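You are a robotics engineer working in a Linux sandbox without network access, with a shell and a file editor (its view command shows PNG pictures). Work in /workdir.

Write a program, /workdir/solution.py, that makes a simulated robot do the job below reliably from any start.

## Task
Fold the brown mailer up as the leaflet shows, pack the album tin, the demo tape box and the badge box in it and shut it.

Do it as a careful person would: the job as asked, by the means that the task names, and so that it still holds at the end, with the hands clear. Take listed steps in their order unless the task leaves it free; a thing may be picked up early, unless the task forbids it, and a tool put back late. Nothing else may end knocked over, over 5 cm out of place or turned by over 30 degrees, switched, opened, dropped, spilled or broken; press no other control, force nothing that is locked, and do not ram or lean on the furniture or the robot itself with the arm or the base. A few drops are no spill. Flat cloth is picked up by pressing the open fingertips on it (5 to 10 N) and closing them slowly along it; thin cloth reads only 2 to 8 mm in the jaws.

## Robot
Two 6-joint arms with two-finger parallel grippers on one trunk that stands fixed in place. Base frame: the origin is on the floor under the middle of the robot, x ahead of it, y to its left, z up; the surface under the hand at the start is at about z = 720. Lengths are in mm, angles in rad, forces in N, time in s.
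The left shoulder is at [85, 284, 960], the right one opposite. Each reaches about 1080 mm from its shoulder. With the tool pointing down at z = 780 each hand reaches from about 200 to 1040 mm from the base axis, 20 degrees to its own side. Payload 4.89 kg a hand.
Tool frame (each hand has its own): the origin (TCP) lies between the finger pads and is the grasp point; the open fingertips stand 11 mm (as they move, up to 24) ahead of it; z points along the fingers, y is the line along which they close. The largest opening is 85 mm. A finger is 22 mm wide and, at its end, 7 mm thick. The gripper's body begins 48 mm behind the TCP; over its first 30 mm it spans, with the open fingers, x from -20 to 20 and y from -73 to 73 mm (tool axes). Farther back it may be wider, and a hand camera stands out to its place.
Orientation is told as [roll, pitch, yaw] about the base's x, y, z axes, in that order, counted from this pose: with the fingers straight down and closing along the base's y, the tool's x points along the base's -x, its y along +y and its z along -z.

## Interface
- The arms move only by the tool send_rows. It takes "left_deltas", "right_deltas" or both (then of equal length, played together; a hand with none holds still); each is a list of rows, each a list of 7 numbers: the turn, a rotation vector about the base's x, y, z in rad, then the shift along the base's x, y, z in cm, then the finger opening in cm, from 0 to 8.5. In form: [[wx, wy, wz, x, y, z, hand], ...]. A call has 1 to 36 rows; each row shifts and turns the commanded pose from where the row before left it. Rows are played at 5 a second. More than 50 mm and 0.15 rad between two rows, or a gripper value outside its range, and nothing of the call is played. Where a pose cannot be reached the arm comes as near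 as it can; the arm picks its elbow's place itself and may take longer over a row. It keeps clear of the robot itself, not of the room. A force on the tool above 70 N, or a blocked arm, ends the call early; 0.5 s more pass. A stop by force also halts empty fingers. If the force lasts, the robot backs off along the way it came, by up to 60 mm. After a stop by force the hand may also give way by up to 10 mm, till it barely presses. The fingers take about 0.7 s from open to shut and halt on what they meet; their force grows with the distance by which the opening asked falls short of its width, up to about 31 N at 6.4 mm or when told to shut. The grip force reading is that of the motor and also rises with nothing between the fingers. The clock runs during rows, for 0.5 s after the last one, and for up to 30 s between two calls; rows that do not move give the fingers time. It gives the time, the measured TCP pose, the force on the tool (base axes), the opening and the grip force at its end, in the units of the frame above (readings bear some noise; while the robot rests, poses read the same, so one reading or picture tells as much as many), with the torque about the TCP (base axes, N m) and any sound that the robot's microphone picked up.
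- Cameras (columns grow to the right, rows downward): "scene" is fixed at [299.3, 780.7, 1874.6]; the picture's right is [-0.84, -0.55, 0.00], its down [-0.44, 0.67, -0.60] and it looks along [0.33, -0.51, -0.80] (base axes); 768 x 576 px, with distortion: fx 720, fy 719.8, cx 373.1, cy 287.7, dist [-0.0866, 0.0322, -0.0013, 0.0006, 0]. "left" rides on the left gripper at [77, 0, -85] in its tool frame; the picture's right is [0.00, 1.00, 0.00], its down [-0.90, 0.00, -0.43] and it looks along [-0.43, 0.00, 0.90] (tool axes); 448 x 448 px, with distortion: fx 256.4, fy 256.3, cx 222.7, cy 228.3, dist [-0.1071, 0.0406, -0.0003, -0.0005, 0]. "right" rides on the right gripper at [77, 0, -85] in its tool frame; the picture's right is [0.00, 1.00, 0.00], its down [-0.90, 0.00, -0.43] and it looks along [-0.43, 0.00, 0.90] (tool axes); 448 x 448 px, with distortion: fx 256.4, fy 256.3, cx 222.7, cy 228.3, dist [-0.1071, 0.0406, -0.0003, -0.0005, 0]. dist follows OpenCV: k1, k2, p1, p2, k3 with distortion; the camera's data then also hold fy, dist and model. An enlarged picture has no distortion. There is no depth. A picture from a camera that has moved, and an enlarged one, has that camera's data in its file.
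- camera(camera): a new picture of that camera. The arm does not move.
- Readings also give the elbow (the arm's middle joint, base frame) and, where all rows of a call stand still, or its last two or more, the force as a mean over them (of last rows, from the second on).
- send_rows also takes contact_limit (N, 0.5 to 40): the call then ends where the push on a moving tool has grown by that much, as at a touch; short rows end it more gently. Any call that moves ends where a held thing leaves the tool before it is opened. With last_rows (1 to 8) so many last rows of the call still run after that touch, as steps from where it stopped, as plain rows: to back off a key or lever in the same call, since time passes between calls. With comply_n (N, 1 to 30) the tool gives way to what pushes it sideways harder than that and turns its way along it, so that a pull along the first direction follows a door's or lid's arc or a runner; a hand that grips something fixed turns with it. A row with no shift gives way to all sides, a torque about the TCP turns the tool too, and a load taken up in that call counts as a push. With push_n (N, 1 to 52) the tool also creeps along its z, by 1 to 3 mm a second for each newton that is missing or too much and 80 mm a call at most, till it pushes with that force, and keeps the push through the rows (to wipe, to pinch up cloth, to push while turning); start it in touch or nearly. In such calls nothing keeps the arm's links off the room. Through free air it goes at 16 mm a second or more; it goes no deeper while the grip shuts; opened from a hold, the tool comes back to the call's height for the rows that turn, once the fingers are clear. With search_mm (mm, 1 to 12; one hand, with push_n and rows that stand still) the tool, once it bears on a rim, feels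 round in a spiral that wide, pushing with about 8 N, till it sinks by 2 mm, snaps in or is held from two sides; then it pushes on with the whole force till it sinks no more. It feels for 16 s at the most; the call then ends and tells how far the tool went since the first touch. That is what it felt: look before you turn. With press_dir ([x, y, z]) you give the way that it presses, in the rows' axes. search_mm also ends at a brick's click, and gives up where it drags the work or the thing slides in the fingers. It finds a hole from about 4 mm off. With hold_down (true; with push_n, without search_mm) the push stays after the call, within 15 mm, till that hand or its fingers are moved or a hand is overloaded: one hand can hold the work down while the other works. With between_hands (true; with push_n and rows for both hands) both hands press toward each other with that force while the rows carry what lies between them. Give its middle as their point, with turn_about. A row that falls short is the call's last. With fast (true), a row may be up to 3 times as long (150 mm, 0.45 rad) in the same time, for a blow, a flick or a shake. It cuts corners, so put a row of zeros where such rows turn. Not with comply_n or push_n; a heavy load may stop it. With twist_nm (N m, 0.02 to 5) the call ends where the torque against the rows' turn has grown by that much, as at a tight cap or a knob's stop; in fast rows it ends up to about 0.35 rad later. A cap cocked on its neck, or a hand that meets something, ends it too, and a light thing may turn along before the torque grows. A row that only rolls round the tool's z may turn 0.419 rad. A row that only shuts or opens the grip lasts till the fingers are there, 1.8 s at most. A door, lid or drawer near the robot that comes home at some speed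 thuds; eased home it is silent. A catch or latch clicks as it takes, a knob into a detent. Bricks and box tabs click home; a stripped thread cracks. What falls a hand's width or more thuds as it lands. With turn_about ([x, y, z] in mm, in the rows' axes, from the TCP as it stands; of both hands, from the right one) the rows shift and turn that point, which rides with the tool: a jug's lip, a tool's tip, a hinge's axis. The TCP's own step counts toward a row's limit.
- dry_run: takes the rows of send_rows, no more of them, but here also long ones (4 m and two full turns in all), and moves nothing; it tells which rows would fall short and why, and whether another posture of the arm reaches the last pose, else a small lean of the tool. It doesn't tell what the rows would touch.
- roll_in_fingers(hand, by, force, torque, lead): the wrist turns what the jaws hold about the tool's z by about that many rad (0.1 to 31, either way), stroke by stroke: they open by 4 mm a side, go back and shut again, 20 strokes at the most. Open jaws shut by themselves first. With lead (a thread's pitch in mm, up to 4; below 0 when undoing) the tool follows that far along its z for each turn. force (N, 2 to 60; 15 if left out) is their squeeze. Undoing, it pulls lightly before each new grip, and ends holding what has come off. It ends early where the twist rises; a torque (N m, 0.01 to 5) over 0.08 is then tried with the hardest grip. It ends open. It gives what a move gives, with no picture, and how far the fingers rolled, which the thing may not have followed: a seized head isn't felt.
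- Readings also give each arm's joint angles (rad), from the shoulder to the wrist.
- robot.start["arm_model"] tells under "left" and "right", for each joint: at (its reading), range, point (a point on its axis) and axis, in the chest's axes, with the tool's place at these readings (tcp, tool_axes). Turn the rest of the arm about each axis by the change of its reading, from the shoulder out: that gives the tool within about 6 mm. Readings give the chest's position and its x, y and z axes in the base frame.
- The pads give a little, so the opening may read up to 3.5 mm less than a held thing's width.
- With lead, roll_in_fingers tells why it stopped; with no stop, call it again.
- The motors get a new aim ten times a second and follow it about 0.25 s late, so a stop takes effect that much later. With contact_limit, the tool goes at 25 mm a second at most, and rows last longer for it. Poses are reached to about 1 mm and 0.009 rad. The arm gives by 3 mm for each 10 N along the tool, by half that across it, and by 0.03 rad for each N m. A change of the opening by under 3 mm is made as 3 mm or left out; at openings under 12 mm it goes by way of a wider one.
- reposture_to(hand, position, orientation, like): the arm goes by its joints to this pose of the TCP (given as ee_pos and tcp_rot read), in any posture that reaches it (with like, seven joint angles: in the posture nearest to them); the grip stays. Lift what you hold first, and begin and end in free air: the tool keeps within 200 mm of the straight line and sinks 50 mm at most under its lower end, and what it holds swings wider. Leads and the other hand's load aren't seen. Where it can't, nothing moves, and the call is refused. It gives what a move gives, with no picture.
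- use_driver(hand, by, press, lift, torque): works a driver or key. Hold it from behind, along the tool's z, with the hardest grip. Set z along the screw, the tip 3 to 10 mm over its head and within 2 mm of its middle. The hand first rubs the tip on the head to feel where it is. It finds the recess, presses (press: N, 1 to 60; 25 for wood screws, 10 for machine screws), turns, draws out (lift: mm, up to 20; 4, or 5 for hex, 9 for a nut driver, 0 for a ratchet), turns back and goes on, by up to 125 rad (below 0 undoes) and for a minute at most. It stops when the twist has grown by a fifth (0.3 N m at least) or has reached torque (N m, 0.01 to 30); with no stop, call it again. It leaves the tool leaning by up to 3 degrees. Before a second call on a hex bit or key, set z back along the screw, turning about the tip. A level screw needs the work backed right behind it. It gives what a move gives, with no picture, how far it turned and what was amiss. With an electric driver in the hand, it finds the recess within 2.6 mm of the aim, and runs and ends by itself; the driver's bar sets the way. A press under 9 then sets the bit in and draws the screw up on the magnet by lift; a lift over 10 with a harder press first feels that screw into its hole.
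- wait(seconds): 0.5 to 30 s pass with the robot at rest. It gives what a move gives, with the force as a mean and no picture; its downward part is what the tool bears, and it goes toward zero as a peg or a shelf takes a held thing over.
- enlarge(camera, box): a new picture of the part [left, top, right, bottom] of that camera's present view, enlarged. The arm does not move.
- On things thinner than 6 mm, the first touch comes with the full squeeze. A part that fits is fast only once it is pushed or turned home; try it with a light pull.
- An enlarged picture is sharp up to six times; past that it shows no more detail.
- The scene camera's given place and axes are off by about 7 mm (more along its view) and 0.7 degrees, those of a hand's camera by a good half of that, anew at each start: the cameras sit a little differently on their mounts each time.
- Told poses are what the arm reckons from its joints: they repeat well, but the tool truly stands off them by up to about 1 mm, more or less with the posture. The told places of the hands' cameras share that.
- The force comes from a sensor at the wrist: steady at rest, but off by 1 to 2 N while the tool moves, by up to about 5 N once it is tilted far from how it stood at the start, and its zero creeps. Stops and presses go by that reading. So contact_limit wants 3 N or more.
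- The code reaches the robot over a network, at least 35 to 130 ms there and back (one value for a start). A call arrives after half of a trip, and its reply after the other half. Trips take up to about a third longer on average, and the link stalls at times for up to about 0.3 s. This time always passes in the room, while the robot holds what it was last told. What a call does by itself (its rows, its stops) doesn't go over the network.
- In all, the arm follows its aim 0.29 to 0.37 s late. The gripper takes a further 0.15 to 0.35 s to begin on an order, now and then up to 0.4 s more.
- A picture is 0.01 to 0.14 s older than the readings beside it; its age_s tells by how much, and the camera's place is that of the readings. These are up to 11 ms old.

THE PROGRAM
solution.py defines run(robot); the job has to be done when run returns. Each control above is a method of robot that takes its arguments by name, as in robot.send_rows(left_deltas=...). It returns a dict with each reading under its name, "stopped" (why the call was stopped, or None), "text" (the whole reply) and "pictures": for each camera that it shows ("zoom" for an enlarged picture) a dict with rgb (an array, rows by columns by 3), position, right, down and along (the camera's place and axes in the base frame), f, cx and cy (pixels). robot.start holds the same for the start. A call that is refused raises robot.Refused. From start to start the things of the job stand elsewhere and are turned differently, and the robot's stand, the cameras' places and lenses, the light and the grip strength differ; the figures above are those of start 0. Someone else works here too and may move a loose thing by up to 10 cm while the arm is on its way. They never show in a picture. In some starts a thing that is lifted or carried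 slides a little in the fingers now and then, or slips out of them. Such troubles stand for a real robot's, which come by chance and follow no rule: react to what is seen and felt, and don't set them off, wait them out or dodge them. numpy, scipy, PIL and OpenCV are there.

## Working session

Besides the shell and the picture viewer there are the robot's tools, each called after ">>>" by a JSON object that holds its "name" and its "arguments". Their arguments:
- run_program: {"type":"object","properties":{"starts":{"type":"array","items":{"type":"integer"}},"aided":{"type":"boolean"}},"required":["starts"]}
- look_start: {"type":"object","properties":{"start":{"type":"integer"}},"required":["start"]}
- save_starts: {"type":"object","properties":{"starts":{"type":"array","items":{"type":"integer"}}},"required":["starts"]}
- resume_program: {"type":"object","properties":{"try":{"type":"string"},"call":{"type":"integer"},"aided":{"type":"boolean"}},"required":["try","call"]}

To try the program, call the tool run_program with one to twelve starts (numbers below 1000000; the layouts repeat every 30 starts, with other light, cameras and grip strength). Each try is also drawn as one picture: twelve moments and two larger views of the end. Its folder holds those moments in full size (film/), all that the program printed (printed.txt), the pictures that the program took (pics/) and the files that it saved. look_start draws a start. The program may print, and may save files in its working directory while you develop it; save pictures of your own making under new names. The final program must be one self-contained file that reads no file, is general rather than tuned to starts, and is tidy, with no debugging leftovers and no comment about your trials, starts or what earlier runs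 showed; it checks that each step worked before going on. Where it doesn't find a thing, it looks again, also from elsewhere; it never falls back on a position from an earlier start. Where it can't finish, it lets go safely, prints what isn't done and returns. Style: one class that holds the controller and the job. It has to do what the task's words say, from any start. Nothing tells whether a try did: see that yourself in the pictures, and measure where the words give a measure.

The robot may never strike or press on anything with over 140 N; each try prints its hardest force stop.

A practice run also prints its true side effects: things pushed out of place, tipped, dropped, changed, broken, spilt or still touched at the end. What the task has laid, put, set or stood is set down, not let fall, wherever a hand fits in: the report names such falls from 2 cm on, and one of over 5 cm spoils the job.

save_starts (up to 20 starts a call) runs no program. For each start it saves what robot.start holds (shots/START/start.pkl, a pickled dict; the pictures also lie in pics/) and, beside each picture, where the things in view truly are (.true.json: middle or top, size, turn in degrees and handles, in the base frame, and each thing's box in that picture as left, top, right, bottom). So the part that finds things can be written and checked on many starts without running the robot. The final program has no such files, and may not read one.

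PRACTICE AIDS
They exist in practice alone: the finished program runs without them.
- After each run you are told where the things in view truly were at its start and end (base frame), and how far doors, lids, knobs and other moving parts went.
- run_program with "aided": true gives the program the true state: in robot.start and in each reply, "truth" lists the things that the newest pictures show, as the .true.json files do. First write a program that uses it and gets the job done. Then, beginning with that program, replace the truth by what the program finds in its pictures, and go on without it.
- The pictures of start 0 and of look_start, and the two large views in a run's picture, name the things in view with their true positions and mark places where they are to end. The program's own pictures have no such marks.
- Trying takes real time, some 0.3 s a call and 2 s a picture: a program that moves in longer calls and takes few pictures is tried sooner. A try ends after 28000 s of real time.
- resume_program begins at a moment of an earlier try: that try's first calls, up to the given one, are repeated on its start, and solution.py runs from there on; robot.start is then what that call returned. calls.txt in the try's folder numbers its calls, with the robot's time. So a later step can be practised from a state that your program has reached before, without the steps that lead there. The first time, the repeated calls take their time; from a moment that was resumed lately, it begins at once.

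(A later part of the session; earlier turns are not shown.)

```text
truly, parts that move: brown mailer left front ear turns from 90 (shut) to 0 (open) degrees: -0 at the start, -78.8 to 170 on the way, 89.5 at the end; brown mailer front wall turns from 90 (shut) to 0 (open) degrees: 0 at the start, -0.1 to 161.9 on the way, 89.3 at the end; brown mailer left outer wall turns from 90 (shut) to 0 (open) degrees: 0 at the start, 0 to 90.3 on the way, 89.6 at the end; brown mailer left wall top turns from 90 (shut) to 0 (open) degrees: 0 at the start, 0 to 99.5 on the way, 89.2 at the end; brown mailer left inner wall turns from 90 (shut) to 0 (open) degrees: 0 at the start, 0 to 107.3 on the way, 90.3 at the end; brown mailer left back ear turns from 90 (shut) to 0 (open) degrees: 0 at the start, -1.2 to 172 on the way, 89.6 at the end; brown mailer back wall turns from 90 (shut) to 0 (open) degrees: -0 at the start, -0.1 to 135.5 on the way, 91 at the end; brown mailer right front ear turns from 90 (shut) to 0 (open) degrees: -0 at the start, -78.8 to 170.6 on the way, 89.5 at the end
The mailer is folded, packed and shut.

start 144: the program ran to its end; ended at 618 s after 278 calls; force stops 1, the hardest at 70 N; side effects: none; picture: runs/057_start144/film.png
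truly, at the start (base frame, mm): brown mailer middle [681.0, 195.0, 721.0], turned -63.0 degrees; album tin middle [736.0, -140.0, 728.0], turned -51.0 degrees; brown mailer inside top [685.0, 197.0, 723.0], turned -63.0 degrees; demo tape box middle [629.0, -123.0, 728.0], turned -118.0 degrees; badge box middle [838.0, -236.0, 728.0], turned 174.0 degrees; brown mailer left outer wall middle [623.0, 311.0, 721.0], turned to 0.0 degrees (shut 90.0, open 0.0); red-dot key middle [678.0, -305.0, 730.0], turned -87.0 degrees; black-dot key middle [673.0, -370.0, 730.0], turned -92.0 degrees; brown mailer left back ear middle [715.0, 344.0, 721.0], turned to 0.0 degrees (shut 90.0, open 0.0); brown mailer left wall top middle [605.0, 347.0, 721.0], turned to 0.0 degrees (shut 90.0, open 0.0); purple-dot key middle [848.0, -305.0, 730.0], turned -88.0 degrees; brown mailer back wall middle [769.0, 239.0, 721.0], turned to -0.0 degrees (shut 90.0, open 0.0); brown mailer left front ear middle [542.0, 257.0, 721.0], turned to -0.0 degrees (shut 90.0, open 0.0); yellow-dot key middle [848.0, -370.0, 730.0], turned -93.0 degrees; brown mailer left inner wall middle [588.0, 382.0, 721.0], turned to 0.0 degrees (shut 90.0, open 0.0); brown mailer front wall middle [594.0, 152.0, 721.0], turned to 0.0 degrees (shut 90.0, open 0.0)
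truly, at the end (base frame, mm): brown mailer middle [660.0, 248.0, 721.0], turned -91.0 degrees; brown mailer right wall top middle [657.0, 158.0, 795.0], turned to 85.4 degrees (shut 90.0, open 0.0); brown mailer right front ear middle [623.0, 159.0, 757.0], turned to 89.6 degrees (shut 90.0, open 0.0); brown mailer right outer wall middle [657.0, 155.0, 758.0], turned to 89.6 degrees (shut 90.0, open 0.0); brown mailer right lid wing middle [658.0, 166.0, 767.0], turned to 89.8 degrees (shut 90.0, open 0.0); brown mailer right inner wall middle [657.0, 162.0, 759.0], turned to 94.0 degrees (shut 90.0, open 0.0); brown mailer lid middle [660.0, 248.0, 794.0], turned to 89.0 degrees (shut 90.0, open 0.0); brown mailer left wall top middle [662.0, 339.0, 795.0], turned to 88.1 degrees (shut 90.0, open 0.0); brown mailer back wall middle [720.0, 247.0, 758.0], turned to 91.0 degrees (shut 90.0, open 0.0); brown mailer left lid wing middle [662.0, 330.0, 767.0], turned to 90.0 degrees (shut 90.0, open 0.0); brown mailer tuck flap middle [601.0, 250.0, 761.0], turned to 90.7 degrees (shut 90.0, open 0.0); brown mailer left inner wall middle [662.0, 335.0, 759.0], turned to 91.3 degrees (shut 90.0, open 0.0); brown mailer front wall middle [598.0, 250.0, 758.0], turned to 89.3 degrees (shut 90.0, open 0.0); brown mailer left outer wall middle [662.0, 342.0, 758.0], turned to 89.6 degrees (shut 90.0, open 0.0); red-dot key middle [678.0, -305.0, 730.0], turned -87.0 degrees; black-dot key middle [673.0, -370.0, 730.0], turned -92.0 degrees
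truly, parts that move: brown mailer left outer wall turns from 90 (shut) to 0 (open) degrees: 0 at the start, 0 to 90.3 on the way, 89.6 at the end; brown mailer left back ear turns from 90 (shut) to 0 (open) degrees: 0 at the start, -1.3 to 172 on the way, 89.6 at the end; brown mailer left wall top turns from 90 (shut) to 0 (open) degrees: 0 at the start, 0 to 99.7 on the way, 88.1 at the end; brown mailer back wall turns from 90 (shut) to 0 (open) degrees: -0 at the start, -0.1 to 136.3 on the way, 91 at the end; brown mailer left front ear turns from 90 (shut) to 0 (open) degrees: -0 at the start, -77.7 to 167.5 on the way, 89.5 at the end; brown mailer left inner wall turns from 90 (shut) to 0 (open) degrees: 0 at the start, 0 to 109.7 on the way, 91.3 at the end; brown mailer front wall turns from 90 (shut) to 0 (open) degrees: 0 at the start, 0 to 161.4 on the way, 89.3 at the end; brown mailer left lid wing turns from 90 (shut) to 0 (open) degrees: 0 at the start, -0.2 to 172 on the way, 90 at the end
The mailer is folded, packed and shut.

start 155: the program ran to its end; ended at 630 s after 284 calls; force stops 0; side effects: none; picture: runs/057_start155/film.png
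truly, at the start (base frame, mm): brown mailer middle [655.0, 257.0, 721.0], turned -76.0 degrees; album tin middle [661.0, -116.0, 728.0], turned -106.0 degrees; brown mailer inside top [659.0, 258.0, 723.0], turned -76.0 degrees; demo tape box middle [912.0, -58.0, 728.0], turned 14.0 degrees; badge box middle [881.0, 108.0, 728.0], turned 65.0 degrees; brown mailer left inner wall middle [603.0, 460.0, 721.0], turned to 0.0 degrees (shut 90.0, open 0.0); brown mailer left wall top middle [612.0, 422.0, 721.0], turned to 0.0 degrees (shut 90.0, open 0.0); brown mailer left outer wall middle [622.0, 383.0, 721.0], turned to 0.0 degrees (shut 90.0, open 0.0); red-dot key middle [678.0, -205.0, 730.0], turned -87.0 degrees; brown mailer left front ear middle [532.0, 347.0, 721.0], turned to -0.0 degrees (shut 90.0, open 0.0); brown mailer left back ear middle [719.0, 395.0, 721.0], turned to 0.0 degrees (shut 90.0, open 0.0); brown mailer right front ear middle [591.0, 119.0, 721.0], turned to -0.0 degrees (shut 90.0, open 0.0); brown mailer right inner wall middle [707.0, 55.0, 721.0], turned to 0.0 degrees (shut 90.0, open 0.0); black-dot key middle [673.0, -270.0, 730.0], turned -92.0 degrees; brown mailer right wall top middle [697.0, 93.0, 721.0], turned to 0.0 degrees (shut 90.0, open 0.0); brown mailer front wall middle [560.0, 233.0, 721.0], turned to 0.0 degrees (shut 90.0, open 0.0)
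truly, at the end (base frame, mm): brown mailer right wall top middle [664.0, 161.0, 795.0], turned to 85.8 degrees (shut 90.0, open 0.0); brown mailer right front ear middle [629.0, 161.0, 757.0], turned to 89.6 degrees (shut 90.0, open 0.0); brown mailer right outer wall middle [664.0, 157.0, 758.0], turned to 89.6 degrees (shut 90.0, open 0.0); brown mailer right lid wing middle [664.0, 169.0, 766.0], turned to 90.3 degrees (shut 90.0, open 0.0); brown mailer right inner wall middle [664.0, 164.0, 759.0], turned to 93.6 degrees (shut 90.0, open 0.0); brown mailer lid middle [665.0, 251.0, 794.0], turned to 89.8 degrees (shut 90.0, open 0.0); brown mailer left wall top middle [666.0, 341.0, 795.0], turned to 89.5 degrees (shut 90.0, open 0.0); brown mailer back wall middle [726.0, 250.0, 758.0], turned to 90.9 degrees (shut 90.0, open 0.0); brown mailer left lid wing middle [666.0, 333.0, 766.0], turned to 89.9 degrees (shut 90.0, open 0.0); brown mailer left inner wall middle [666.0, 337.0, 759.0], turned to 89.9 degrees (shut 90.0, open 0.0); brown mailer tuck flap middle [606.0, 251.0, 760.0], turned to 89.8 degrees (shut 90.0, open 0.0); brown mailer front wall middle [603.0, 251.0, 758.0], turned to 89.3 degrees (shut 90.0, open 0.0); brown mailer left outer wall middle [666.0, 344.0, 758.0], turned to 89.6 degrees (shut 90.0, open 0.0); red-dot key middle [678.0, -205.0, 730.0], turned -87.0 degrees; black-dot key middle [673.0, -270.0, 730.0], turned -92.0 degrees; purple-dot key middle [848.0, -205.0, 730.0], turned -88.0 degrees
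truly, parts that move: brown mailer left inner wall turns from 90 (shut) to 0 (open) degrees: 0 at the start, 0 to 106.7 on the way, 89.9 at the end; brown mailer left wall top turns from 90 (shut) to 0 (open) degrees: 0 at the start, 0 to 99.4 on the way, 89.5 at the end; brown mailer left outer wall turns from 90 (shut) to 0 (open) degrees: 0 at the start, 0 to 90.3 on the way, 89.6 at the end; brown mailer left front ear turns from 90 (shut) to 0 (open) degrees: -0 at the start, -78.8 to 171.9 on the way, 89.5 at the end; brown mailer left back ear turns from 90 (shut) to 0 (open) degrees: 0 at the start, -1.5 to 172 on the way, 89.6 at the end; brown mailer right front ear turns from 90 (shut) to 0 (open) degrees: -0 at the start, -78.8 to 170.7 on the way, 89.6 at the end; brown mailer right inner wall turns from 90 (shut) to 0 (open) degrees: 0 at the start, 0 to 109.5 on the way, 93.6 at the end; brown mailer right wall top turns from 90 (shut) to 0 (open) degrees: 0 at the start, 0 to 99.2 on the way, 85.8 at the end
The mailer is folded, packed and shut.

start 166: the program ran to its end; ended at 666 s after 285 calls; force stops 0; side effects: none; picture: runs/057_start166/film.png
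truly, at the start (base frame, mm): brown mailer middle [683.0, 150.0, 721.0], turned -63.0 degrees; album tin middle [614.0, -204.0, 728.0], turned 155.0 degrees; brown mailer inside top [687.0, 152.0, 723.0], turned -63.0 degrees; demo tape box middle [796.0, -197.0, 728.0], turned -67.0 degrees; badge box middle [961.0, -6.0, 728.0], turned 151.0 degrees; brown mailer left back ear middle [715.0, 299.0, 721.0], turned to 0.0 degrees (shut 90.0, open 0.0); brown mailer left outer wall middle [623.0, 265.0, 721.0], turned to 0.0 degrees (shut 90.0, open 0.0); brown mailer left wall top middle [605.0, 301.0, 721.0], turned to 0.0 degrees (shut 90.0, open 0.0); brown mailer left inner wall middle [587.0, 336.0, 721.0], turned to 0.0 degrees (shut 90.0, open 0.0); brown mailer back wall middle [770.0, 195.0, 721.0], turned to -0.0 degrees (shut 90.0, open 0.0); brown mailer left lid wing middle [806.0, 336.0, 721.0], turned to 0.0 degrees (shut 90.0, open 0.0); brown mailer left front ear middle [543.0, 210.0, 721.0], turned to -0.0 degrees (shut 90.0, open 0.0); red-dot key middle [678.0, -305.0, 730.0], turned -87.0 degrees; brown mailer lid middle [856.0, 239.0, 721.0], turned to -0.0 degrees (shut 90.0, open 0.0); brown mailer front wall middle [596.0, 105.0, 721.0], turned to 0.0 degrees (shut 90.0, open 0.0); black-dot key middle [673.0, -370.0, 730.0], turned -92.0 degrees
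truly, at the end (base frame, mm): brown mailer right wall top middle [660.0, 156.0, 795.0], turned to 87.3 degrees (shut 90.0, open 0.0); brown mailer right front ear middle [626.0, 156.0, 757.0], turned to 89.5 degrees (shut 90.0, open 0.0); brown mailer right outer wall middle [660.0, 152.0, 758.0], turned to 89.6 degrees (shut 90.0, open 0.0); brown mailer right lid wing middle [661.0, 164.0, 767.0], turned to 90.5 degrees (shut 90.0, open 0.0); brown mailer right inner wall middle [660.0, 159.0, 759.0], turned to 92.1 degrees (shut 90.0, open 0.0); brown mailer lid middle [663.0, 246.0, 794.0], turned to 89.7 degrees (shut 90.0, open 0.0); brown mailer left wall top middle [664.0, 336.0, 795.0], turned to 88.7 degrees (shut 90.0, open 0.0); brown mailer back wall middle [723.0, 244.0, 758.0], turned to 90.9 degrees (shut 90.0, open 0.0); brown mailer left lid wing middle [665.0, 328.0, 767.0], turned to 90.0 degrees (shut 90.0, open 0.0); brown mailer left inner wall middle [664.0, 332.0, 759.0], turned to 90.7 degrees (shut 90.0, open 0.0); brown mailer tuck flap middle [603.0, 247.0, 760.0], turned to 90.0 degrees (shut 90.0, open 0.0); brown mailer front wall middle [600.0, 247.0, 758.0], turned to 89.2 degrees (shut 90.0, open 0.0); brown mailer left outer wall middle [664.0, 339.0, 758.0], turned to 89.6 degrees (shut 90.0, open 0.0); red-dot key middle [678.0, -305.0, 730.0], turned -87.0 degrees; black-dot key middle [673.0, -370.0, 730.0], turned -92.0 degrees; purple-dot key middle [848.0, -305.0, 730.0], turned -88.0 degrees
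truly, parts that move: brown mailer left back ear turns from 90 (shut) to 0 (open) degrees: 0 at the start, -1.3 to 172 on the way, 89.6 at the end; brown mailer left outer wall turns from 90 (shut) to 0 (open) degrees: 0 at the start, 0 to 90.3 on the way, 89.6 at the end; brown mailer left wall top turns from 90 (shut) to 0 (open) degrees: 0 at the start, 0 to 99.6 on the way, 88.7 at the end; brown mailer left inner wall turns from 90 (shut) to 0 (open) degrees: 0 at the start, 0 to 108 on the way, 90.7 at the end; brown mailer back wall turns from 90 (shut) to 0 (open) degrees: -0 at the start, -0 to 136.1 on the way, 90.9 at the end; brown mailer left lid wing turns from 90 (shut) to 0 (open) degrees: 0 at the start, -0.6 to 172 on the way, 90 at the end; brown mailer left front ear turns from 90 (shut) to 0 (open) degrees: -0 at the start, -78.8 to 170.6 on the way, 89.5 at the end; brown mailer lid turns from 90 (shut) to 0 (open) degrees: -0 at the start, -36.9 to 89.7 on the way, 89.7 at the end
The mailer is folded, packed and shut.

start 177: the program ran to its end; ended at 674 s after 287 calls; force stops 0; side effects: none; picture: runs/057_start177/film.png
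truly, at the start (base frame, mm): brown mailer middle [735.0, 269.0, 721.0], turned -108.0 degrees; album tin middle [764.0, -136.0, 728.0], turned -76.0 degrees; brown mailer inside top [739.0, 268.0, 723.0], turned -108.0 degrees; demo tape box middle [882.0, -167.0, 728.0], turned -85.0 degrees; badge box middle [937.0, -62.0, 728.0], turned 126.0 degrees; black-dot key middle [723.0, -320.0, 730.0], turned -92.0 degrees; red-dot key middle [728.0, -255.0, 730.0], turned -87.0 degrees; sharp key middle [693.0, -400.0, 736.0], turned -87.0 degrees; brown mailer left front ear middle [680.0, 411.0, 721.0], turned to -0.0 degrees (shut 90.0, open 0.0); brown mailer front wall middle [642.0, 300.0, 721.0], turned to 0.0 degrees (shut 90.0, open 0.0); sharp key middle [693.0, -450.0, 736.0], turned -92.0 degrees; yellow-dot key middle [898.0, -320.0, 730.0], turned -93.0 degrees; purple-dot key middle [898.0, -255.0, 730.0], turned -88.0 degrees; brown mailer left outer wall middle [776.0, 392.0, 721.0], turned to 0.0 degrees (shut 90.0, open 0.0); brown mailer left wall top middle [788.0, 430.0, 721.0], turned to 0.0 degrees (shut 90.0, open 0.0); sharp key middle [693.0, -500.0, 736.0], turned -89.0 degrees
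truly, at the end (base frame, mm): brown mailer right wall top middle [699.0, 123.0, 795.0], turned to 85.6 degrees (shut 90.0, open 0.0); brown mailer right front ear middle [664.0, 124.0, 757.0], turned to 89.6 degrees (shut 90.0, open 0.0); brown mailer right outer wall middle [699.0, 120.0, 758.0], turned to 89.6 degrees (shut 90.0, open 0.0); brown mailer right lid wing middle [699.0, 131.0, 766.0], turned to 90.6 degrees (shut 90.0, open 0.0); brown mailer right inner wall middle [699.0, 127.0, 759.0], turned to 93.9 degrees (shut 90.0, open 0.0); brown mailer lid middle [701.0, 213.0, 793.0], turned to 90.1 degrees (shut 90.0, open 0.0); brown mailer left wall top middle [703.0, 303.0, 795.0], turned to 88.8 degrees (shut 90.0, open 0.0); brown mailer back wall middle [761.0, 212.0, 758.0], turned to 91.0 degrees (shut 90.0, open 0.0); brown mailer left lid wing middle [703.0, 295.0, 766.0], turned to 90.5 degrees (shut 90.0, open 0.0); brown mailer left inner wall middle [703.0, 299.0, 759.0], turned to 90.6 degrees (shut 90.0, open 0.0); brown mailer tuck flap middle [642.0, 214.0, 759.0], turned to 89.6 degrees (shut 90.0, open 0.0); brown mailer front wall middle [639.0, 214.0, 758.0], turned to 89.3 degrees (shut 90.0, open 0.0); brown mailer left outer wall middle [703.0, 307.0, 758.0], turned to 89.6 degrees (shut 90.0, open 0.0); red-dot key middle [728.0, -255.0, 730.0], turned -87.0 degrees; black-dot key middle [723.0, -320.0, 730.0], turned -92.0 degrees; purple-dot key middle [898.0, -255.0, 730.0], turned -88.0 degrees
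truly, parts that move: brown mailer left front ear turns from 90 (shut) to 0 (open) degrees: -0 at the start, -78.8 to 171.6 on the way, 89.5 at the end; brown mailer front wall turns from 90 (shut) to 0 (open) degrees: 0 at the start, 0 to 161.8 on the way, 89.3 at the end; brown mailer left outer wall turns from 90 (shut) to 0 (open) degrees: 0 at the start, 0 to 90.3 on the way, 89.6 at the end; brown mailer left wall top turns from 90 (shut) to 0 (open) degrees: 0 at the start, 0 to 99.6 on the way, 88.8 at the end; brown mailer right front ear turns from 90 (shut) to 0 (open) degrees: -0 at the start, -78.8 to 170.7 on the way, 89.6 at the end; brown mailer left inner wall turns from 90 (shut) to 0 (open) degrees: 0 at the start, 0 to 108.4 on the way, 90.6 at the end; brown mailer left back ear turns from 90 (shut) to 0 (open) degrees: 0 at the start, -1.3 to 171.7 on the way, 89.6 at the end; brown mailer right outer wall turns from 90 (shut) to 0 (open) degrees: 0 at the start, -0.3 to 90.3 on the way, 89.6 at the end
The mailer is folded, packed and shut.

start 188: the program ran to its end; ended at 601 s after 269 calls; force stops 1, the hardest at 70 N; side effects: none; picture: runs/057_start188/film.png
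truly, at the start (base frame, mm): brown mailer middle [710.0, 242.0, 721.0], turned -106.0 degrees; album tin middle [749.0, -30.0, 728.0], turned -119.0 degrees; brown mailer inside top [714.0, 241.0, 723.0], turned -106.0 degrees; demo tape box middle [858.0, -44.0, 728.0], turned -73.0 degrees; badge box middle [797.0, -165.0, 728.0], turned -12.0 degrees; red-dot key middle [728.0, -255.0, 730.0], turned -87.0 degrees; black-dot key middle [723.0, -320.0, 730.0], turned -92.0 degrees; sharp key middle [693.0, -400.0, 736.0], turned -87.0 degrees; brown mailer left front ear middle [649.0, 381.0, 721.0], turned to -0.0 degrees (shut 90.0, open 0.0); brown mailer left outer wall middle [746.0, 367.0, 721.0], turned to 0.0 degrees (shut 90.0, open 0.0); brown mailer left wall top middle [757.0, 405.0, 721.0], turned to 0.0 degrees (shut 90.0, open 0.0); brown mailer left inner wall middle [768.0, 443.0, 721.0], turned to 0.0 degrees (shut 90.0, open 0.0); sharp key middle [693.0, -450.0, 736.0], turned -92.0 degrees; brown mailer front wall middle [616.0, 269.0, 721.0], turned to 0.0 degrees (shut 90.0, open 0.0); brown mailer left back ear middle [835.0, 328.0, 721.0], turned to 0.0 degrees (shut 90.0, open 0.0); sharp key middle [693.0, -500.0, 736.0], turned -89.0 degrees
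truly, at the end (base frame, mm): brown mailer right wall top middle [701.0, 124.0, 795.0], turned to 86.3 degrees (shut 90.0, open 0.0); brown mailer right front ear middle [667.0, 125.0, 757.0], turned to 89.5 degrees (shut 90.0, open 0.0); brown mailer right outer wall middle [701.0, 121.0, 758.0], turned to 89.6 degrees (shut 90.0, open 0.0); brown mailer right lid wing middle [702.0, 133.0, 766.0], turned to 90.4 degrees (shut 90.0, open 0.0); brown mailer right inner wall middle [701.0, 128.0, 759.0], turned to 93.1 degrees (shut 90.0, open 0.0); brown mailer lid middle [704.0, 214.0, 793.0], turned to 90.3 degrees (shut 90.0, open 0.0); brown mailer left wall top middle [706.0, 305.0, 795.0], turned to 89.5 degrees (shut 90.0, open 0.0); brown mailer back wall middle [764.0, 213.0, 758.0], turned to 91.0 degrees (shut 90.0, open 0.0); brown mailer left lid wing middle [706.0, 297.0, 766.0], turned to 89.7 degrees (shut 90.0, open 0.0); brown mailer left inner wall middle [706.0, 301.0, 759.0], turned to 90.0 degrees (shut 90.0, open 0.0); brown mailer tuck flap middle [644.0, 216.0, 759.0], turned to 89.4 degrees (shut 90.0, open 0.0); brown mailer front wall middle [641.0, 216.0, 758.0], turned to 89.3 degrees (shut 90.0, open 0.0); brown mailer left outer wall middle [706.0, 308.0, 758.0], turned to 89.6 degrees (shut 90.0, open 0.0); red-dot key middle [728.0, -255.0, 730.0], turned -87.0 degrees; black-dot key middle [723.0, -320.0, 730.0], turned -92.0 degrees; purple-dot key middle [898.0, -255.0, 730.0], turned -88.0 degrees
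truly, parts that move: brown mailer left front ear turns from 90 (shut) to 0 (open) degrees: -0 at the start, -78 to 170.1 on the way, 89.5 at the end; brown mailer left outer wall turns from 90 (shut) to 0 (open) degrees: 0 at the start, 0 to 90.3 on the way, 89.6 at the end; brown mailer left wall top turns from 90 (shut) to 0 (open) degrees: 0 at the start, 0 to 99.6 on the way, 89.5 at the end; brown mailer left inner wall turns from 90 (shut) to 0 (open) degrees: 0 at the start, 0 to 109.5 on the way, 90 at the end; brown mailer front wall turns from 90 (shut) to 0 (open) degrees: 0 at the start, 0 to 161.5 on the way, 89.3 at the end; brown mailer left back ear turns from 90 (shut) to 0 (open) degrees: 0 at the start, -1.9 to 172 on the way, 89.6 at the end; brown mailer back wall turns from 90 (shut) to 0 (open) degrees: -0 at the start, -0.1 to 137.2 on the way, 91 at the end; brown mailer right back ear turns from 90 (shut) to 0 (open) degrees: 0 at the start, -2.4 to 172 on the way, 89.6 at the end
The mailer is folded, packed and shut.

start 199: the program ran to its end; ended at 622 s after 273 calls; force stops 0; side effects: none; picture: runs/057_start199/film.png
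truly, at the start (base frame, mm): brown mailer middle [706.0, 230.0, 721.0], turned -76.0 degrees; album tin middle [702.0, -83.0, 728.0], turned -109.0 degrees; brown mailer inside top [709.0, 231.0, 723.0], turned -76.0 degrees; demo tape box middle [840.0, -161.0, 728.0], turned 126.0 degrees; badge box middle [937.0, 50.0, 728.0], turned 64.0 degrees; brown mailer left front ear middle [584.0, 322.0, 721.0], turned to -0.0 degrees (shut 90.0, open 0.0); brown mailer left wall top middle [666.0, 395.0, 721.0], turned to 0.0 degrees (shut 90.0, open 0.0); brown mailer left outer wall middle [675.0, 357.0, 721.0], turned to 0.0 degrees (shut 90.0, open 0.0); brown mailer left inner wall middle [657.0, 434.0, 721.0], turned to 0.0 degrees (shut 90.0, open 0.0); brown mailer front wall middle [611.0, 207.0, 721.0], turned to 0.0 degrees (shut 90.0, open 0.0); red-dot key middle [728.0, -255.0, 730.0], turned -87.0 degrees; brown mailer left back ear middle [772.0, 367.0, 721.0], turned to 0.0 degrees (shut 90.0, open 0.0); black-dot key middle [723.0, -320.0, 730.0], turned -92.0 degrees; brown mailer right inner wall middle [755.0, 27.0, 721.0], turned to 0.0 degrees (shut 90.0, open 0.0); brown mailer right front ear middle [639.0, 93.0, 721.0], turned to -0.0 degrees (shut 90.0, open 0.0); brown mailer back wall middle [801.0, 253.0, 721.0], turned to -0.0 degrees (shut 90.0, open 0.0)
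truly, at the end (base frame, mm): brown mailer right wall top middle [698.0, 125.0, 795.0], turned to 86.9 degrees (shut 90.0, open 0.0); brown mailer right front ear middle [664.0, 127.0, 757.0], turned to 89.6 degrees (shut 90.0, open 0.0); brown mailer right outer wall middle [698.0, 122.0, 758.0], turned to 89.6 degrees (shut 90.0, open 0.0); brown mailer right lid wing middle [699.0, 134.0, 765.0], turned to 90.2 degrees (shut 90.0, open 0.0); brown mailer right inner wall middle [698.0, 129.0, 759.0], turned to 92.5 degrees (shut 90.0, open 0.0); brown mailer lid middle [702.0, 215.0, 792.0], turned to 90.9 degrees (shut 90.0, open 0.0); brown mailer left wall top middle [705.0, 306.0, 795.0], turned to 89.4 degrees (shut 90.0, open 0.0); brown mailer back wall middle [762.0, 213.0, 758.0], turned to 91.0 degrees (shut 90.0, open 0.0); brown mailer left lid wing middle [706.0, 297.0, 765.0], turned to 90.1 degrees (shut 90.0, open 0.0); brown mailer left inner wall middle [705.0, 302.0, 759.0], turned to 90.0 degrees (shut 90.0, open 0.0); brown mailer tuck flap middle [642.0, 218.0, 757.0], turned to 88.8 degrees (shut 90.0, open 0.0); brown mailer front wall middle [639.0, 218.0, 758.0], turned to 89.3 degrees (shut 90.0, open 0.0); brown mailer left outer wall middle [705.0, 309.0, 758.0], turned to 89.6 degrees (shut 90.0, open 0.0); red-dot key middle [728.0, -255.0, 730.0], turned -87.0 degrees; black-dot key middle [723.0, -320.0, 730.0], turned -92.0 degrees; purple-dot key middle [898.0, -255.0, 730.0], turned -88.0 degrees
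truly, parts that move: brown mailer left front ear turns from 90 (shut) to 0 (open) degrees: -0 at the start, -78.8 to 171.9 on the way, 89.5 at the end; brown mailer left wall top turns from 90 (shut) to 0 (open) degrees: 0 at the start, 0 to 99.6 on the way, 89.4 at the end; brown mailer left outer wall turns from 90 (shut) to 0 (open) degrees: 0 at the start, 0 to 90.3 on the way, 89.6 at the end; brown mailer left inner wall turns from 90 (shut) to 0 (open) degrees: 0 at the start, 0 to 103.4 on the way, 90 at the end; brown mailer front wall turns from 90 (shut) to 0 (open) degrees: 0 at the start, -0.2 to 161.8 on the way, 89.3 at the end; brown mailer left back ear turns from 90 (shut) to 0 (open) degrees: 0 at the start, -1.3 to 171.5 on the way, 89.6 at the end; brown mailer right inner wall turns from 90 (shut) to 0 (open) degrees: 0 at the start, 0 to 106 on the way, 92.5 at the end; brown mailer right front ear turns from 90 (shut) to 0 (open) degrees: -0 at the start, -78.8 to 171.9 on the way, 89.6 at the end
The mailer is folded, packed and shut.

start 210: the program ran to its end; ended at 616 s after 274 calls; force stops 0; side effects: none; picture: runs/057_start210/film.png
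truly, at the start (base frame, mm): brown mailer middle [718.0, 236.0, 721.0], turned -103.0 degrees; album tin middle [639.0, -85.0, 728.0], turned 43.0 degrees; brown mailer inside top [721.0, 235.0, 723.0], turned -103.0 degrees; demo tape box middle [808.0, -11.0, 728.0], turned -162.0 degrees; badge box middle [939.0, -36.0, 728.0], turned -79.0 degrees; brown mailer left outer wall middle [748.0, 362.0, 721.0], turned to 0.0 degrees (shut 90.0, open 0.0); brown mailer left front ear middle [651.0, 373.0, 721.0], turned to -0.0 degrees (shut 90.0, open 0.0); brown mailer left wall top middle [757.0, 401.0, 721.0], turned to 0.0 degrees (shut 90.0, open 0.0); brown mailer left inner wall middle [766.0, 439.0, 721.0], turned to 0.0 degrees (shut 90.0, open 0.0); brown mailer front wall middle [623.0, 259.0, 721.0], turned to 0.0 degrees (shut 90.0, open 0.0); brown mailer left back ear middle [839.0, 328.0, 721.0], turned to 0.0 degrees (shut 90.0, open 0.0); red-dot key middle [678.0, -305.0, 730.0], turned -87.0 degrees; brown mailer back wall middle [813.0, 213.0, 721.0], turned to -0.0 degrees (shut 90.0, open 0.0); black-dot key middle [673.0, -370.0, 730.0], turned -92.0 degrees; brown mailer left lid wing middle [932.0, 297.0, 721.0], turned to 0.0 degrees (shut 90.0, open 0.0); brown mailer right front ear middle [596.0, 144.0, 721.0], turned to -0.0 degrees (shut 90.0, open 0.0)
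truly, at the end (base frame, mm): brown mailer middle [662.0, 252.0, 721.0], turned -92.0 degrees; brown mailer right wall top middle [660.0, 162.0, 795.0], turned to 85.4 degrees (shut 90.0, open 0.0); brown mailer right front ear middle [625.0, 163.0, 757.0], turned to 89.6 degrees (shut 90.0, open 0.0); brown mailer right outer wall middle [660.0, 158.0, 758.0], turned to 89.6 degrees (shut 90.0, open 0.0); brown mailer right lid wing middle [660.0, 170.0, 767.0], turned to 90.5 degrees (shut 90.0, open 0.0); brown mailer right inner wall middle [660.0, 165.0, 759.0], turned to 94.0 degrees (shut 90.0, open 0.0); brown mailer lid middle [662.0, 252.0, 794.0], turned to 89.4 degrees (shut 90.0, open 0.0); brown mailer left wall top middle [665.0, 342.0, 795.0], turned to 88.6 degrees (shut 90.0, open 0.0); brown mailer back wall middle [723.0, 250.0, 758.0], turned to 91.0 degrees (shut 90.0, open 0.0); brown mailer left lid wing middle [665.0, 334.0, 767.0], turned to 89.8 degrees (shut 90.0, open 0.0); brown mailer left inner wall middle [665.0, 338.0, 759.0], turned to 90.8 degrees (shut 90.0, open 0.0); brown mailer tuck flap middle [603.0, 253.0, 761.0], turned to 90.3 degrees (shut 90.0, open 0.0); brown mailer left outer wall middle [665.0, 345.0, 758.0], turned to 89.6 degrees (shut 90.0, open 0.0); brown mailer front wall middle [600.0, 253.0, 758.0], turned to 89.3 degrees (shut 90.0, open 0.0); red-dot key middle [678.0, -305.0, 730.0], turned -87.0 degrees; trackball ball middle [931.0, -166.0, 744.0], turned -39.0 degrees
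truly, parts that move: brown mailer left outer wall turns from 90 (shut) to 0 (open) degrees: 0 at the start, 0 to 90.3 on the way, 89.6 at the end; brown mailer left front ear turns from 90 (shut) to 0 (open) degrees: -0 at the start, -78.8 to 169.3 on the way, 89.5 at the end; brown mailer left wall top turns from 90 (shut) to 0 (open) degrees: 0 at the start, 0 to 99.6 on the way, 88.6 at the end; brown mailer left inner wall turns from 90 (shut) to 0 (open) degrees: 0 at the start, 0 to 102 on the way, 90.8 at the end; brown mailer front wall turns from 90 (shut) to 0 (open) degrees: 0 at the start, 0 to 161.7 on the way, 89.3 at the end; brown mailer left back ear turns from 90 (shut) to 0 (open) degrees: 0 at the start, -1.4 to 172 on the way, 89.6 at the end; brown mailer back wall turns from 90 (shut) to 0 (open) degrees: -0 at the start, -0 to 135.5 on the way, 91 at the end; brown mailer left lid wing turns from 90 (shut) to 0 (open) degrees: 0 at the start, -0.3 to 172 on the way, 89.8 at the end
The mailer is folded, packed and shut.
```

```bash
cd /workdir; ls runs/057_start144 | head; for s in 144 188; do echo == $s; grep -n -i "stop\|force" runs/057_start$s/calls.txt | cut -c1-260 | head -30; done; ls runs/057_start144/pics | tail -40 | tr '\n' ' '
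```

```text
calls.txt
film
film.png
pics
printed.txt
solution.py
== 144
== 188
048_left.json 048_left.png 055_right.json 055_right.png 180_right.json 180_right.png 187_left.json 187_left.png 191_right.json 191_right.png 201_left.json 201_left.png 204_right.json 204_right.png 211_left.json 211_left.png 215_right.json 215_right.png 225_left.json 225_left.png 228_right.json 228_right.png 236_right.json 236_right.png 240_right.json 240_right.png 247_left.json 247_left.png 250_right.json 250_right.png 260_left.json 260_left.png 277_left.json 277_left.png 291_left.json 291_left.png 305_left.json 305_left.png 322_left.json 322_left.png 
```

View /workdir/runs/057_start144/film.png

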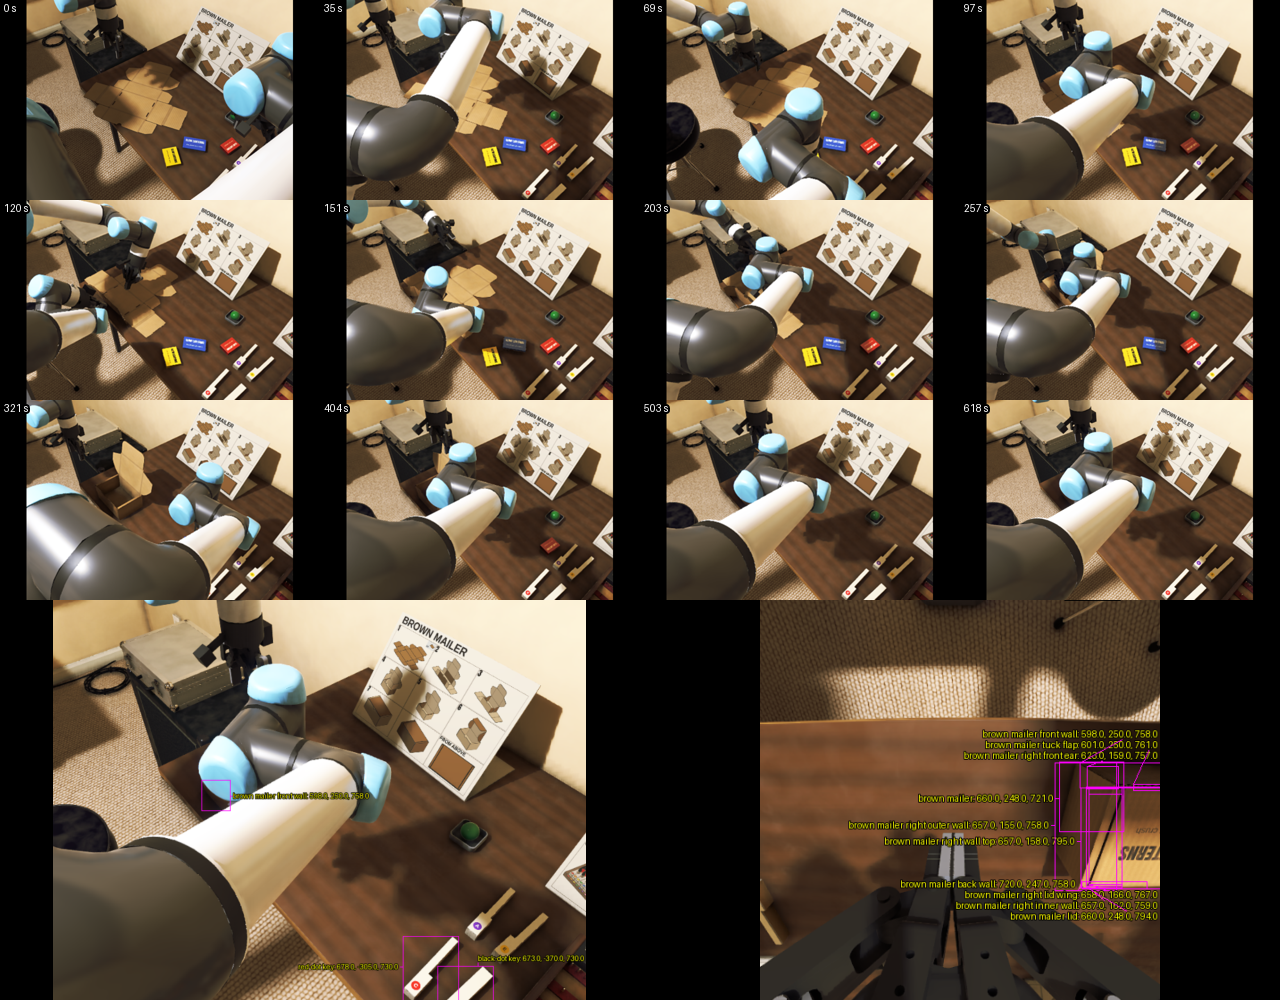

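```bash
cd /workdir; sed -n '56,85p' runs/057_start144/calls.txt | cut -c1-200; echo; sed -n '56,80p' runs/057_start188/calls.txt | cut -c1-200; echo; sed -n '56,80p' runs/057_start111/calls.txt | cut -c1-200
```

```text
56 137.1 s send_rows
57 140.6 s send_rows
58 141.7 s send_rows
59 143.3 s send_rows
60 145.0 s send_rows
61 150.9 s send_rows
62 152.6 s send_rows
63 153.9 s send_rows
64 155.8 s send_rows
65 160.8 s send_rows
66 162.1 s send_rows
67 163.4 s send_rows
68 164.3 s send_rows
69 165.2 s send_rows
70 166.5 s send_rows
71 167.8 s send_rows
72 169.3 s send_rows
73 170.8 s send_rows
74 174.4 s send_rows
75 178.9 s send_rows
76 180.8 s send_rows
77 185.7 s send_rows
78 187.8 s send_rows
79 191.7 s send_rows
80 194.7 s send_rows
81 195.6 s send_rows
82 197.1 s send_rows
83 198.8 s send_rows
84 199.7 s send_rows
85 201.1 s send_rows

56 138.8 s send_rows
57 142.2 s send_rows
58 143.3 s send_rows
59 144.9 s send_rows
60 146.6 s send_rows
61 152.4 s send_rows
62 154.1 s send_rows
63 155.3 s send_rows
64 157.4 s send_rows
65 162.4 s send_rows
66 163.7 s send_rows
67 165.4 s send_rows
68 166.2 s send_rows
69 167.9 s send_rows
70 169.3 s send_rows
71 170.5 s send_rows
72 171.8 s send_rows
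73 173.2 s send_rows
74 176.9 s send_rows
75 181.3 s send_rows
76 183.2 s send_rows
77 188.1 s send_rows
78 189.9 s send_rows
79 193.8 s send_rows
80 196.8 s send_rows

56 146.5 s send_rows
57 147.8 s send_rows
58 149.6 s send_rows
59 150.7 s send_rows
60 151.6 s send_rows
61 153.2 s send_rows
62 154.5 s send_rows
63 155.8 s send_rows
64 157.4 s send_rows
65 160.9 s send_rows
66 165.4 s send_rows
67 167.4 s send_rows
68 172.3 s send_rows
69 174.2 s send_rows
70 178.2 s send_rows
71 181.3 s send_rows
72 182.2 s send_rows
73 184.0 s send_rows
74 185.7 s send_rows
75 186.6 s send_rows
76 188.2 s send_rows
77 189.9 s send_rows
78 191.4 s send_rows
79 194.3 s send_rows
80 196.7 s send_rows
```

```bash
cd /workdir; for s in 111 144 188; do echo == $s; awk '{printf "%s:%s%s ", $1, substr($4,1,1), ($2-p>0? sprintf("%.1f",$2-p):"0"); p=$2}' runs/057_start$s/calls.txt | cut -c1-900; echo; done; cat runs/057_start144/printed.txt | head; cat runs/056_start68/log.txt | sed -n 1,24p | cut -c1-160
```

```text
== 111
1:s2.4 2:s2.3 3:c0.1 4:s8.2 5:c0.1 6:s4.7 7:c0.1 8:s4.0 9:c0.1 10:s3.9 11:c0.1 12:s3.1 13:s4.0 14:c0.1 15:s3.9 16:c0.1 17:s4.8 18:c0 19:s4.0 20:c0.1 21:s6.3 22:s1.3 23:s6.8 24:s1.7 25:s3.1 26:c0.1 27:s6.2 28:c0.1 29:s4.2 30:c0.1 31:s2.5 32:s1.3 33:s7.9 34:s1.1 35:s3.1 36:s2.9 37:c0.2 38:s6.3 39:s4.1 40:s1.2 41:s1.7 42:c0.1 43:s3.2 44:s1.3 45:s3.0 46:s4.5 47:s2.3 48:s3.6 49:s1.1 50:s1.5 51:s1.7 52:s6.0 53:s1.7 54:s1.3 55:s1.7 56:s5.2 57:s1.3 58:s1.8 59:s1.1 60:s0.9 61:s1.6 62:s1.3 63:s1.3 64:s1.6 65:s3.5 66:s4.5 67:s2.0 68:s4.9 69:s1.9 70:s4.0 71:s3.1 72:s0.9 73:s1.8 74:s1.7 75:s0.9 76:s1.6 77:s1.7 78:s1.5 79:s2.9 80:s2.4 81:s1.3 82:s2.3 83:s1.7 84:s6.8 85:s1.0 86:s2.3 87:s2.1 88:s1.6 89:s0.9 90:s2.1 91:s1.0 92:s2.1 93:s0.9 94:s1.8 95:s0.9 96:s1.3 97:s1.4 98:s1.5 99:s1.9 100:s1.3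 101:s1.5 102:s1.5 103:s1.5 104:s3.8 105:s4.1 106:s1.9 107:s5.0 108:s2.0 109:s3.2 110:s0.9 111:s1.5 112:s1.8 11

== 144
1:s2.3 2:s2.3 3:c0 4:s7.4 5:c0.1 6:s4.7 7:c0 8:s3.9 9:c0.1 10:s3.9 11:c0 12:s2.4 13:s3.8 14:c0.1 15:s3.9 16:c0.1 17:s4.7 18:c0 19:s3.9 20:c0 21:s5.7 22:s1.3 23:s6.7 24:s1.7 25:s3.1 26:c0.1 27:s6.9 28:c0 29:s4.1 30:c0.1 31:s1.8 32:s1.4 33:s7.2 34:s1.0 35:s3.1 36:s2.9 37:c0.1 38:s6.1 39:s4.1 40:s1.1 41:s1.7 42:c0 43:s3.2 44:s1.3 45:s2.9 46:s3.2 47:s2.3 48:s1.5 49:s2.3 50:s1.1 51:s1.6 52:s2.9 53:s1.3 54:s2.9 55:s4.5 56:s2.3 57:s3.5 58:s1.1 59:s1.6 60:s1.7 61:s5.9 62:s1.7 63:s1.3 64:s1.9 65:s5.0 66:s1.3 67:s1.3 68:s0.9 69:s0.9 70:s1.3 71:s1.3 72:s1.5 73:s1.5 74:s3.6 75:s4.5 76:s1.9 77:s4.9 78:s2.1 79:s3.9 80:s3.0 81:s0.9 82:s1.5 83:s1.7 84:s0.9 85:s1.4 86:s1.5 87:s1.5 88:s2.9 89:s2.3 90:s1.2 91:s2.3 92:s1.7 93:s6.3 94:s1.5 95:s1.5 96:s1.5 97:s1.5 98:s1.3 99:s1.0 100:s1.3 101:s1.3 102:s1.4 103:s2.0 104:s1.2 105:s1.5 106:s1.5 107:s1.5 108:s3.9 109:s4.1 110:s2.7 111:s5.8 112:s1.9 113:s3.1 114:s

== 188
1:s2.3 2:s3.0 3:c0.1 4:s8.5 5:c0.1 6:s4.6 7:c0.1 8:s3.9 9:c0.1 10:s3.8 11:c0.1 12:s3.1 13:s3.8 14:c0.1 15:s3.9 16:c0 17:s4.7 18:c0.1 19:s3.8 20:c0.1 21:s5.5 22:s1.0 23:s8.7 24:s1.7 25:s3.0 26:c0.1 27:s6.2 28:c0 29:s4.1 30:c0.1 31:s1.7 32:s1.3 33:s5.3 34:s1.0 35:s3.1 36:s2.8 37:c0.1 38:s6.9 39:s3.9 40:s1.0 41:s1.7 42:c0 43:s3.4 44:s1.2 45:s2.9 46:s3.1 47:s2.5 48:s1.5 49:s2.2 50:s1.0 51:s1.7 52:s2.9 53:s1.4 54:s2.9 55:s4.4 56:s2.3 57:s3.4 58:s1.1 59:s1.6 60:s1.7 61:s5.8 62:s1.7 63:s1.2 64:s2.1 65:s5.0 66:s1.3 67:s1.7 68:s0.8 69:s1.7 70:s1.4 71:s1.2 72:s1.3 73:s1.4 74:s3.7 75:s4.4 76:s1.9 77:s4.9 78:s1.8 79:s3.9 80:s3.0 81:s0.9 82:s1.4 83:s1.7 84:s0.8 85:s1.7 86:s1.4 87:s1.5 88:s2.8 89:s2.3 90:s1.2 91:s2.4 92:s1.7 93:s6.3 94:s1.4 95:s2.1 96:s1.4 97:s1.5 98:s1.6 99:s1.0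 100:s1.6 101:s1.3 102:s1.4 103:s2.0 104:s1.3 105:s1.4 106:s2.1 107:s1.5 108:s3.6 109:s4.1 110:s2.0 111:s4.9 112:s1.8 113:s3

The mailer is folded, packed and shut.
   see #3 [714. 241.] [400]/[452] err[0.6,-4.0] -0.3
   see #18 [710. 242.] [215, 283, 284, 251, 233, 238, 210]/[331, 440, 398, 370, 353, 345, 281] [-0.1 -0.  -0.2 -0.4 -3.1  0.3  0.3 -0.4 -0.   1.5  1.7  6.1] err
   STOP stopped in row 11 (right hand): the force on the tool changed by as much as was asked; the commanded pose now lies on the row's line, as far along as 
#23 edge 598 t62 M[-0,0,1],-106,0 album[251,112,8],-119,0 demo [234,220,8],-73,0 badge[367,195,8],-12,0
   see #26 [710. 242.] [305]/[452] err[-0.1,-0.0] -0.2
   see #30 [710. 242.] [125, 85]/[147, 138] err[-0.0,-0.5] -0.1
#32 caged t81 LF[0,0,3] RF[0,-0,3] Rerr2 M[-0,-0,1],-106,0
#33 slid t86 LF[2,-1,3] M[4,-44,2],-91,0
   see #37 [666. 249.] [295]/[447] err[-0.5,0.7] -0.3
#41 pressed t107 LF[0,-5,20] M[-1,1,1],-91,0 album[279,86,8],-119,0 demo [291,195,8],-73,0 badge[413,135,8],-12,0
   see #42 [666. 250.] [135]/[173] err[-0.4,0.8] -0.4
#46 front t119 LF[1,3,19] Lerr2 RF[10,-17,30] Rerr17 M[-1,3,1],-91,0 F=162 rfe=-79 lfe=-79
#47 rest t122 LF[2,1,21] Lerr2 M[-1,3,1],-91,0 rfe=-38 F=86 lfe=-38
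#50 pinch right 3.3 37.4 t129 LF[1,1,19] Lerr2 RF[-2,5,0] M[-1,2,1],-91,0 F=83
#53 rolled t139 M[12,-1,56],-90,22 Ro=10 Rt=5 Ri=4 rbe=1
#55 pinch left 2.6 37.0 t142 LF[2,-0,1] M[12,-1,57],-90,22 F=84
#56 back t148 LF[4,-3,12] Lerr4 Rerr2 M[-0,-2,2],-90,0 lid=-40 rw=1 lbe=-4 B=138 Ro=-0 rbe=-4
#61 pinch left 3.3 37.9 t154 LF[3,0,1] RF[-1,-1,2] M[-0,-1,2],-90,0 lid=-10 B=92 rbe=-1 Rt=1 lbe=-1
   STOP stopped in row 3 (left hand): the force on the tool changed by as much as was asked; the commanded pose now lies on the row's line, as far along as th
#64 level t159 LF[3,1,1] M[-0,-1,2],-91,0
#66 ear t168 LF[3,1,1] M[-2,-0,2],-90,0 rbe=170 rw=-2 Ri=1
#67 ear rest t169 LF[3,-0,1] M[-1,-1,2],-91,0 rbe=89
#68 ear t174 LF[3,-0,1] M[-1,-6,2],-91,0 rfe=171 F=75 lid=-7 B=88
#69 ear rest t176 LF[3,0,1] M[-1,-5,2],-91,0 rfe=89
```

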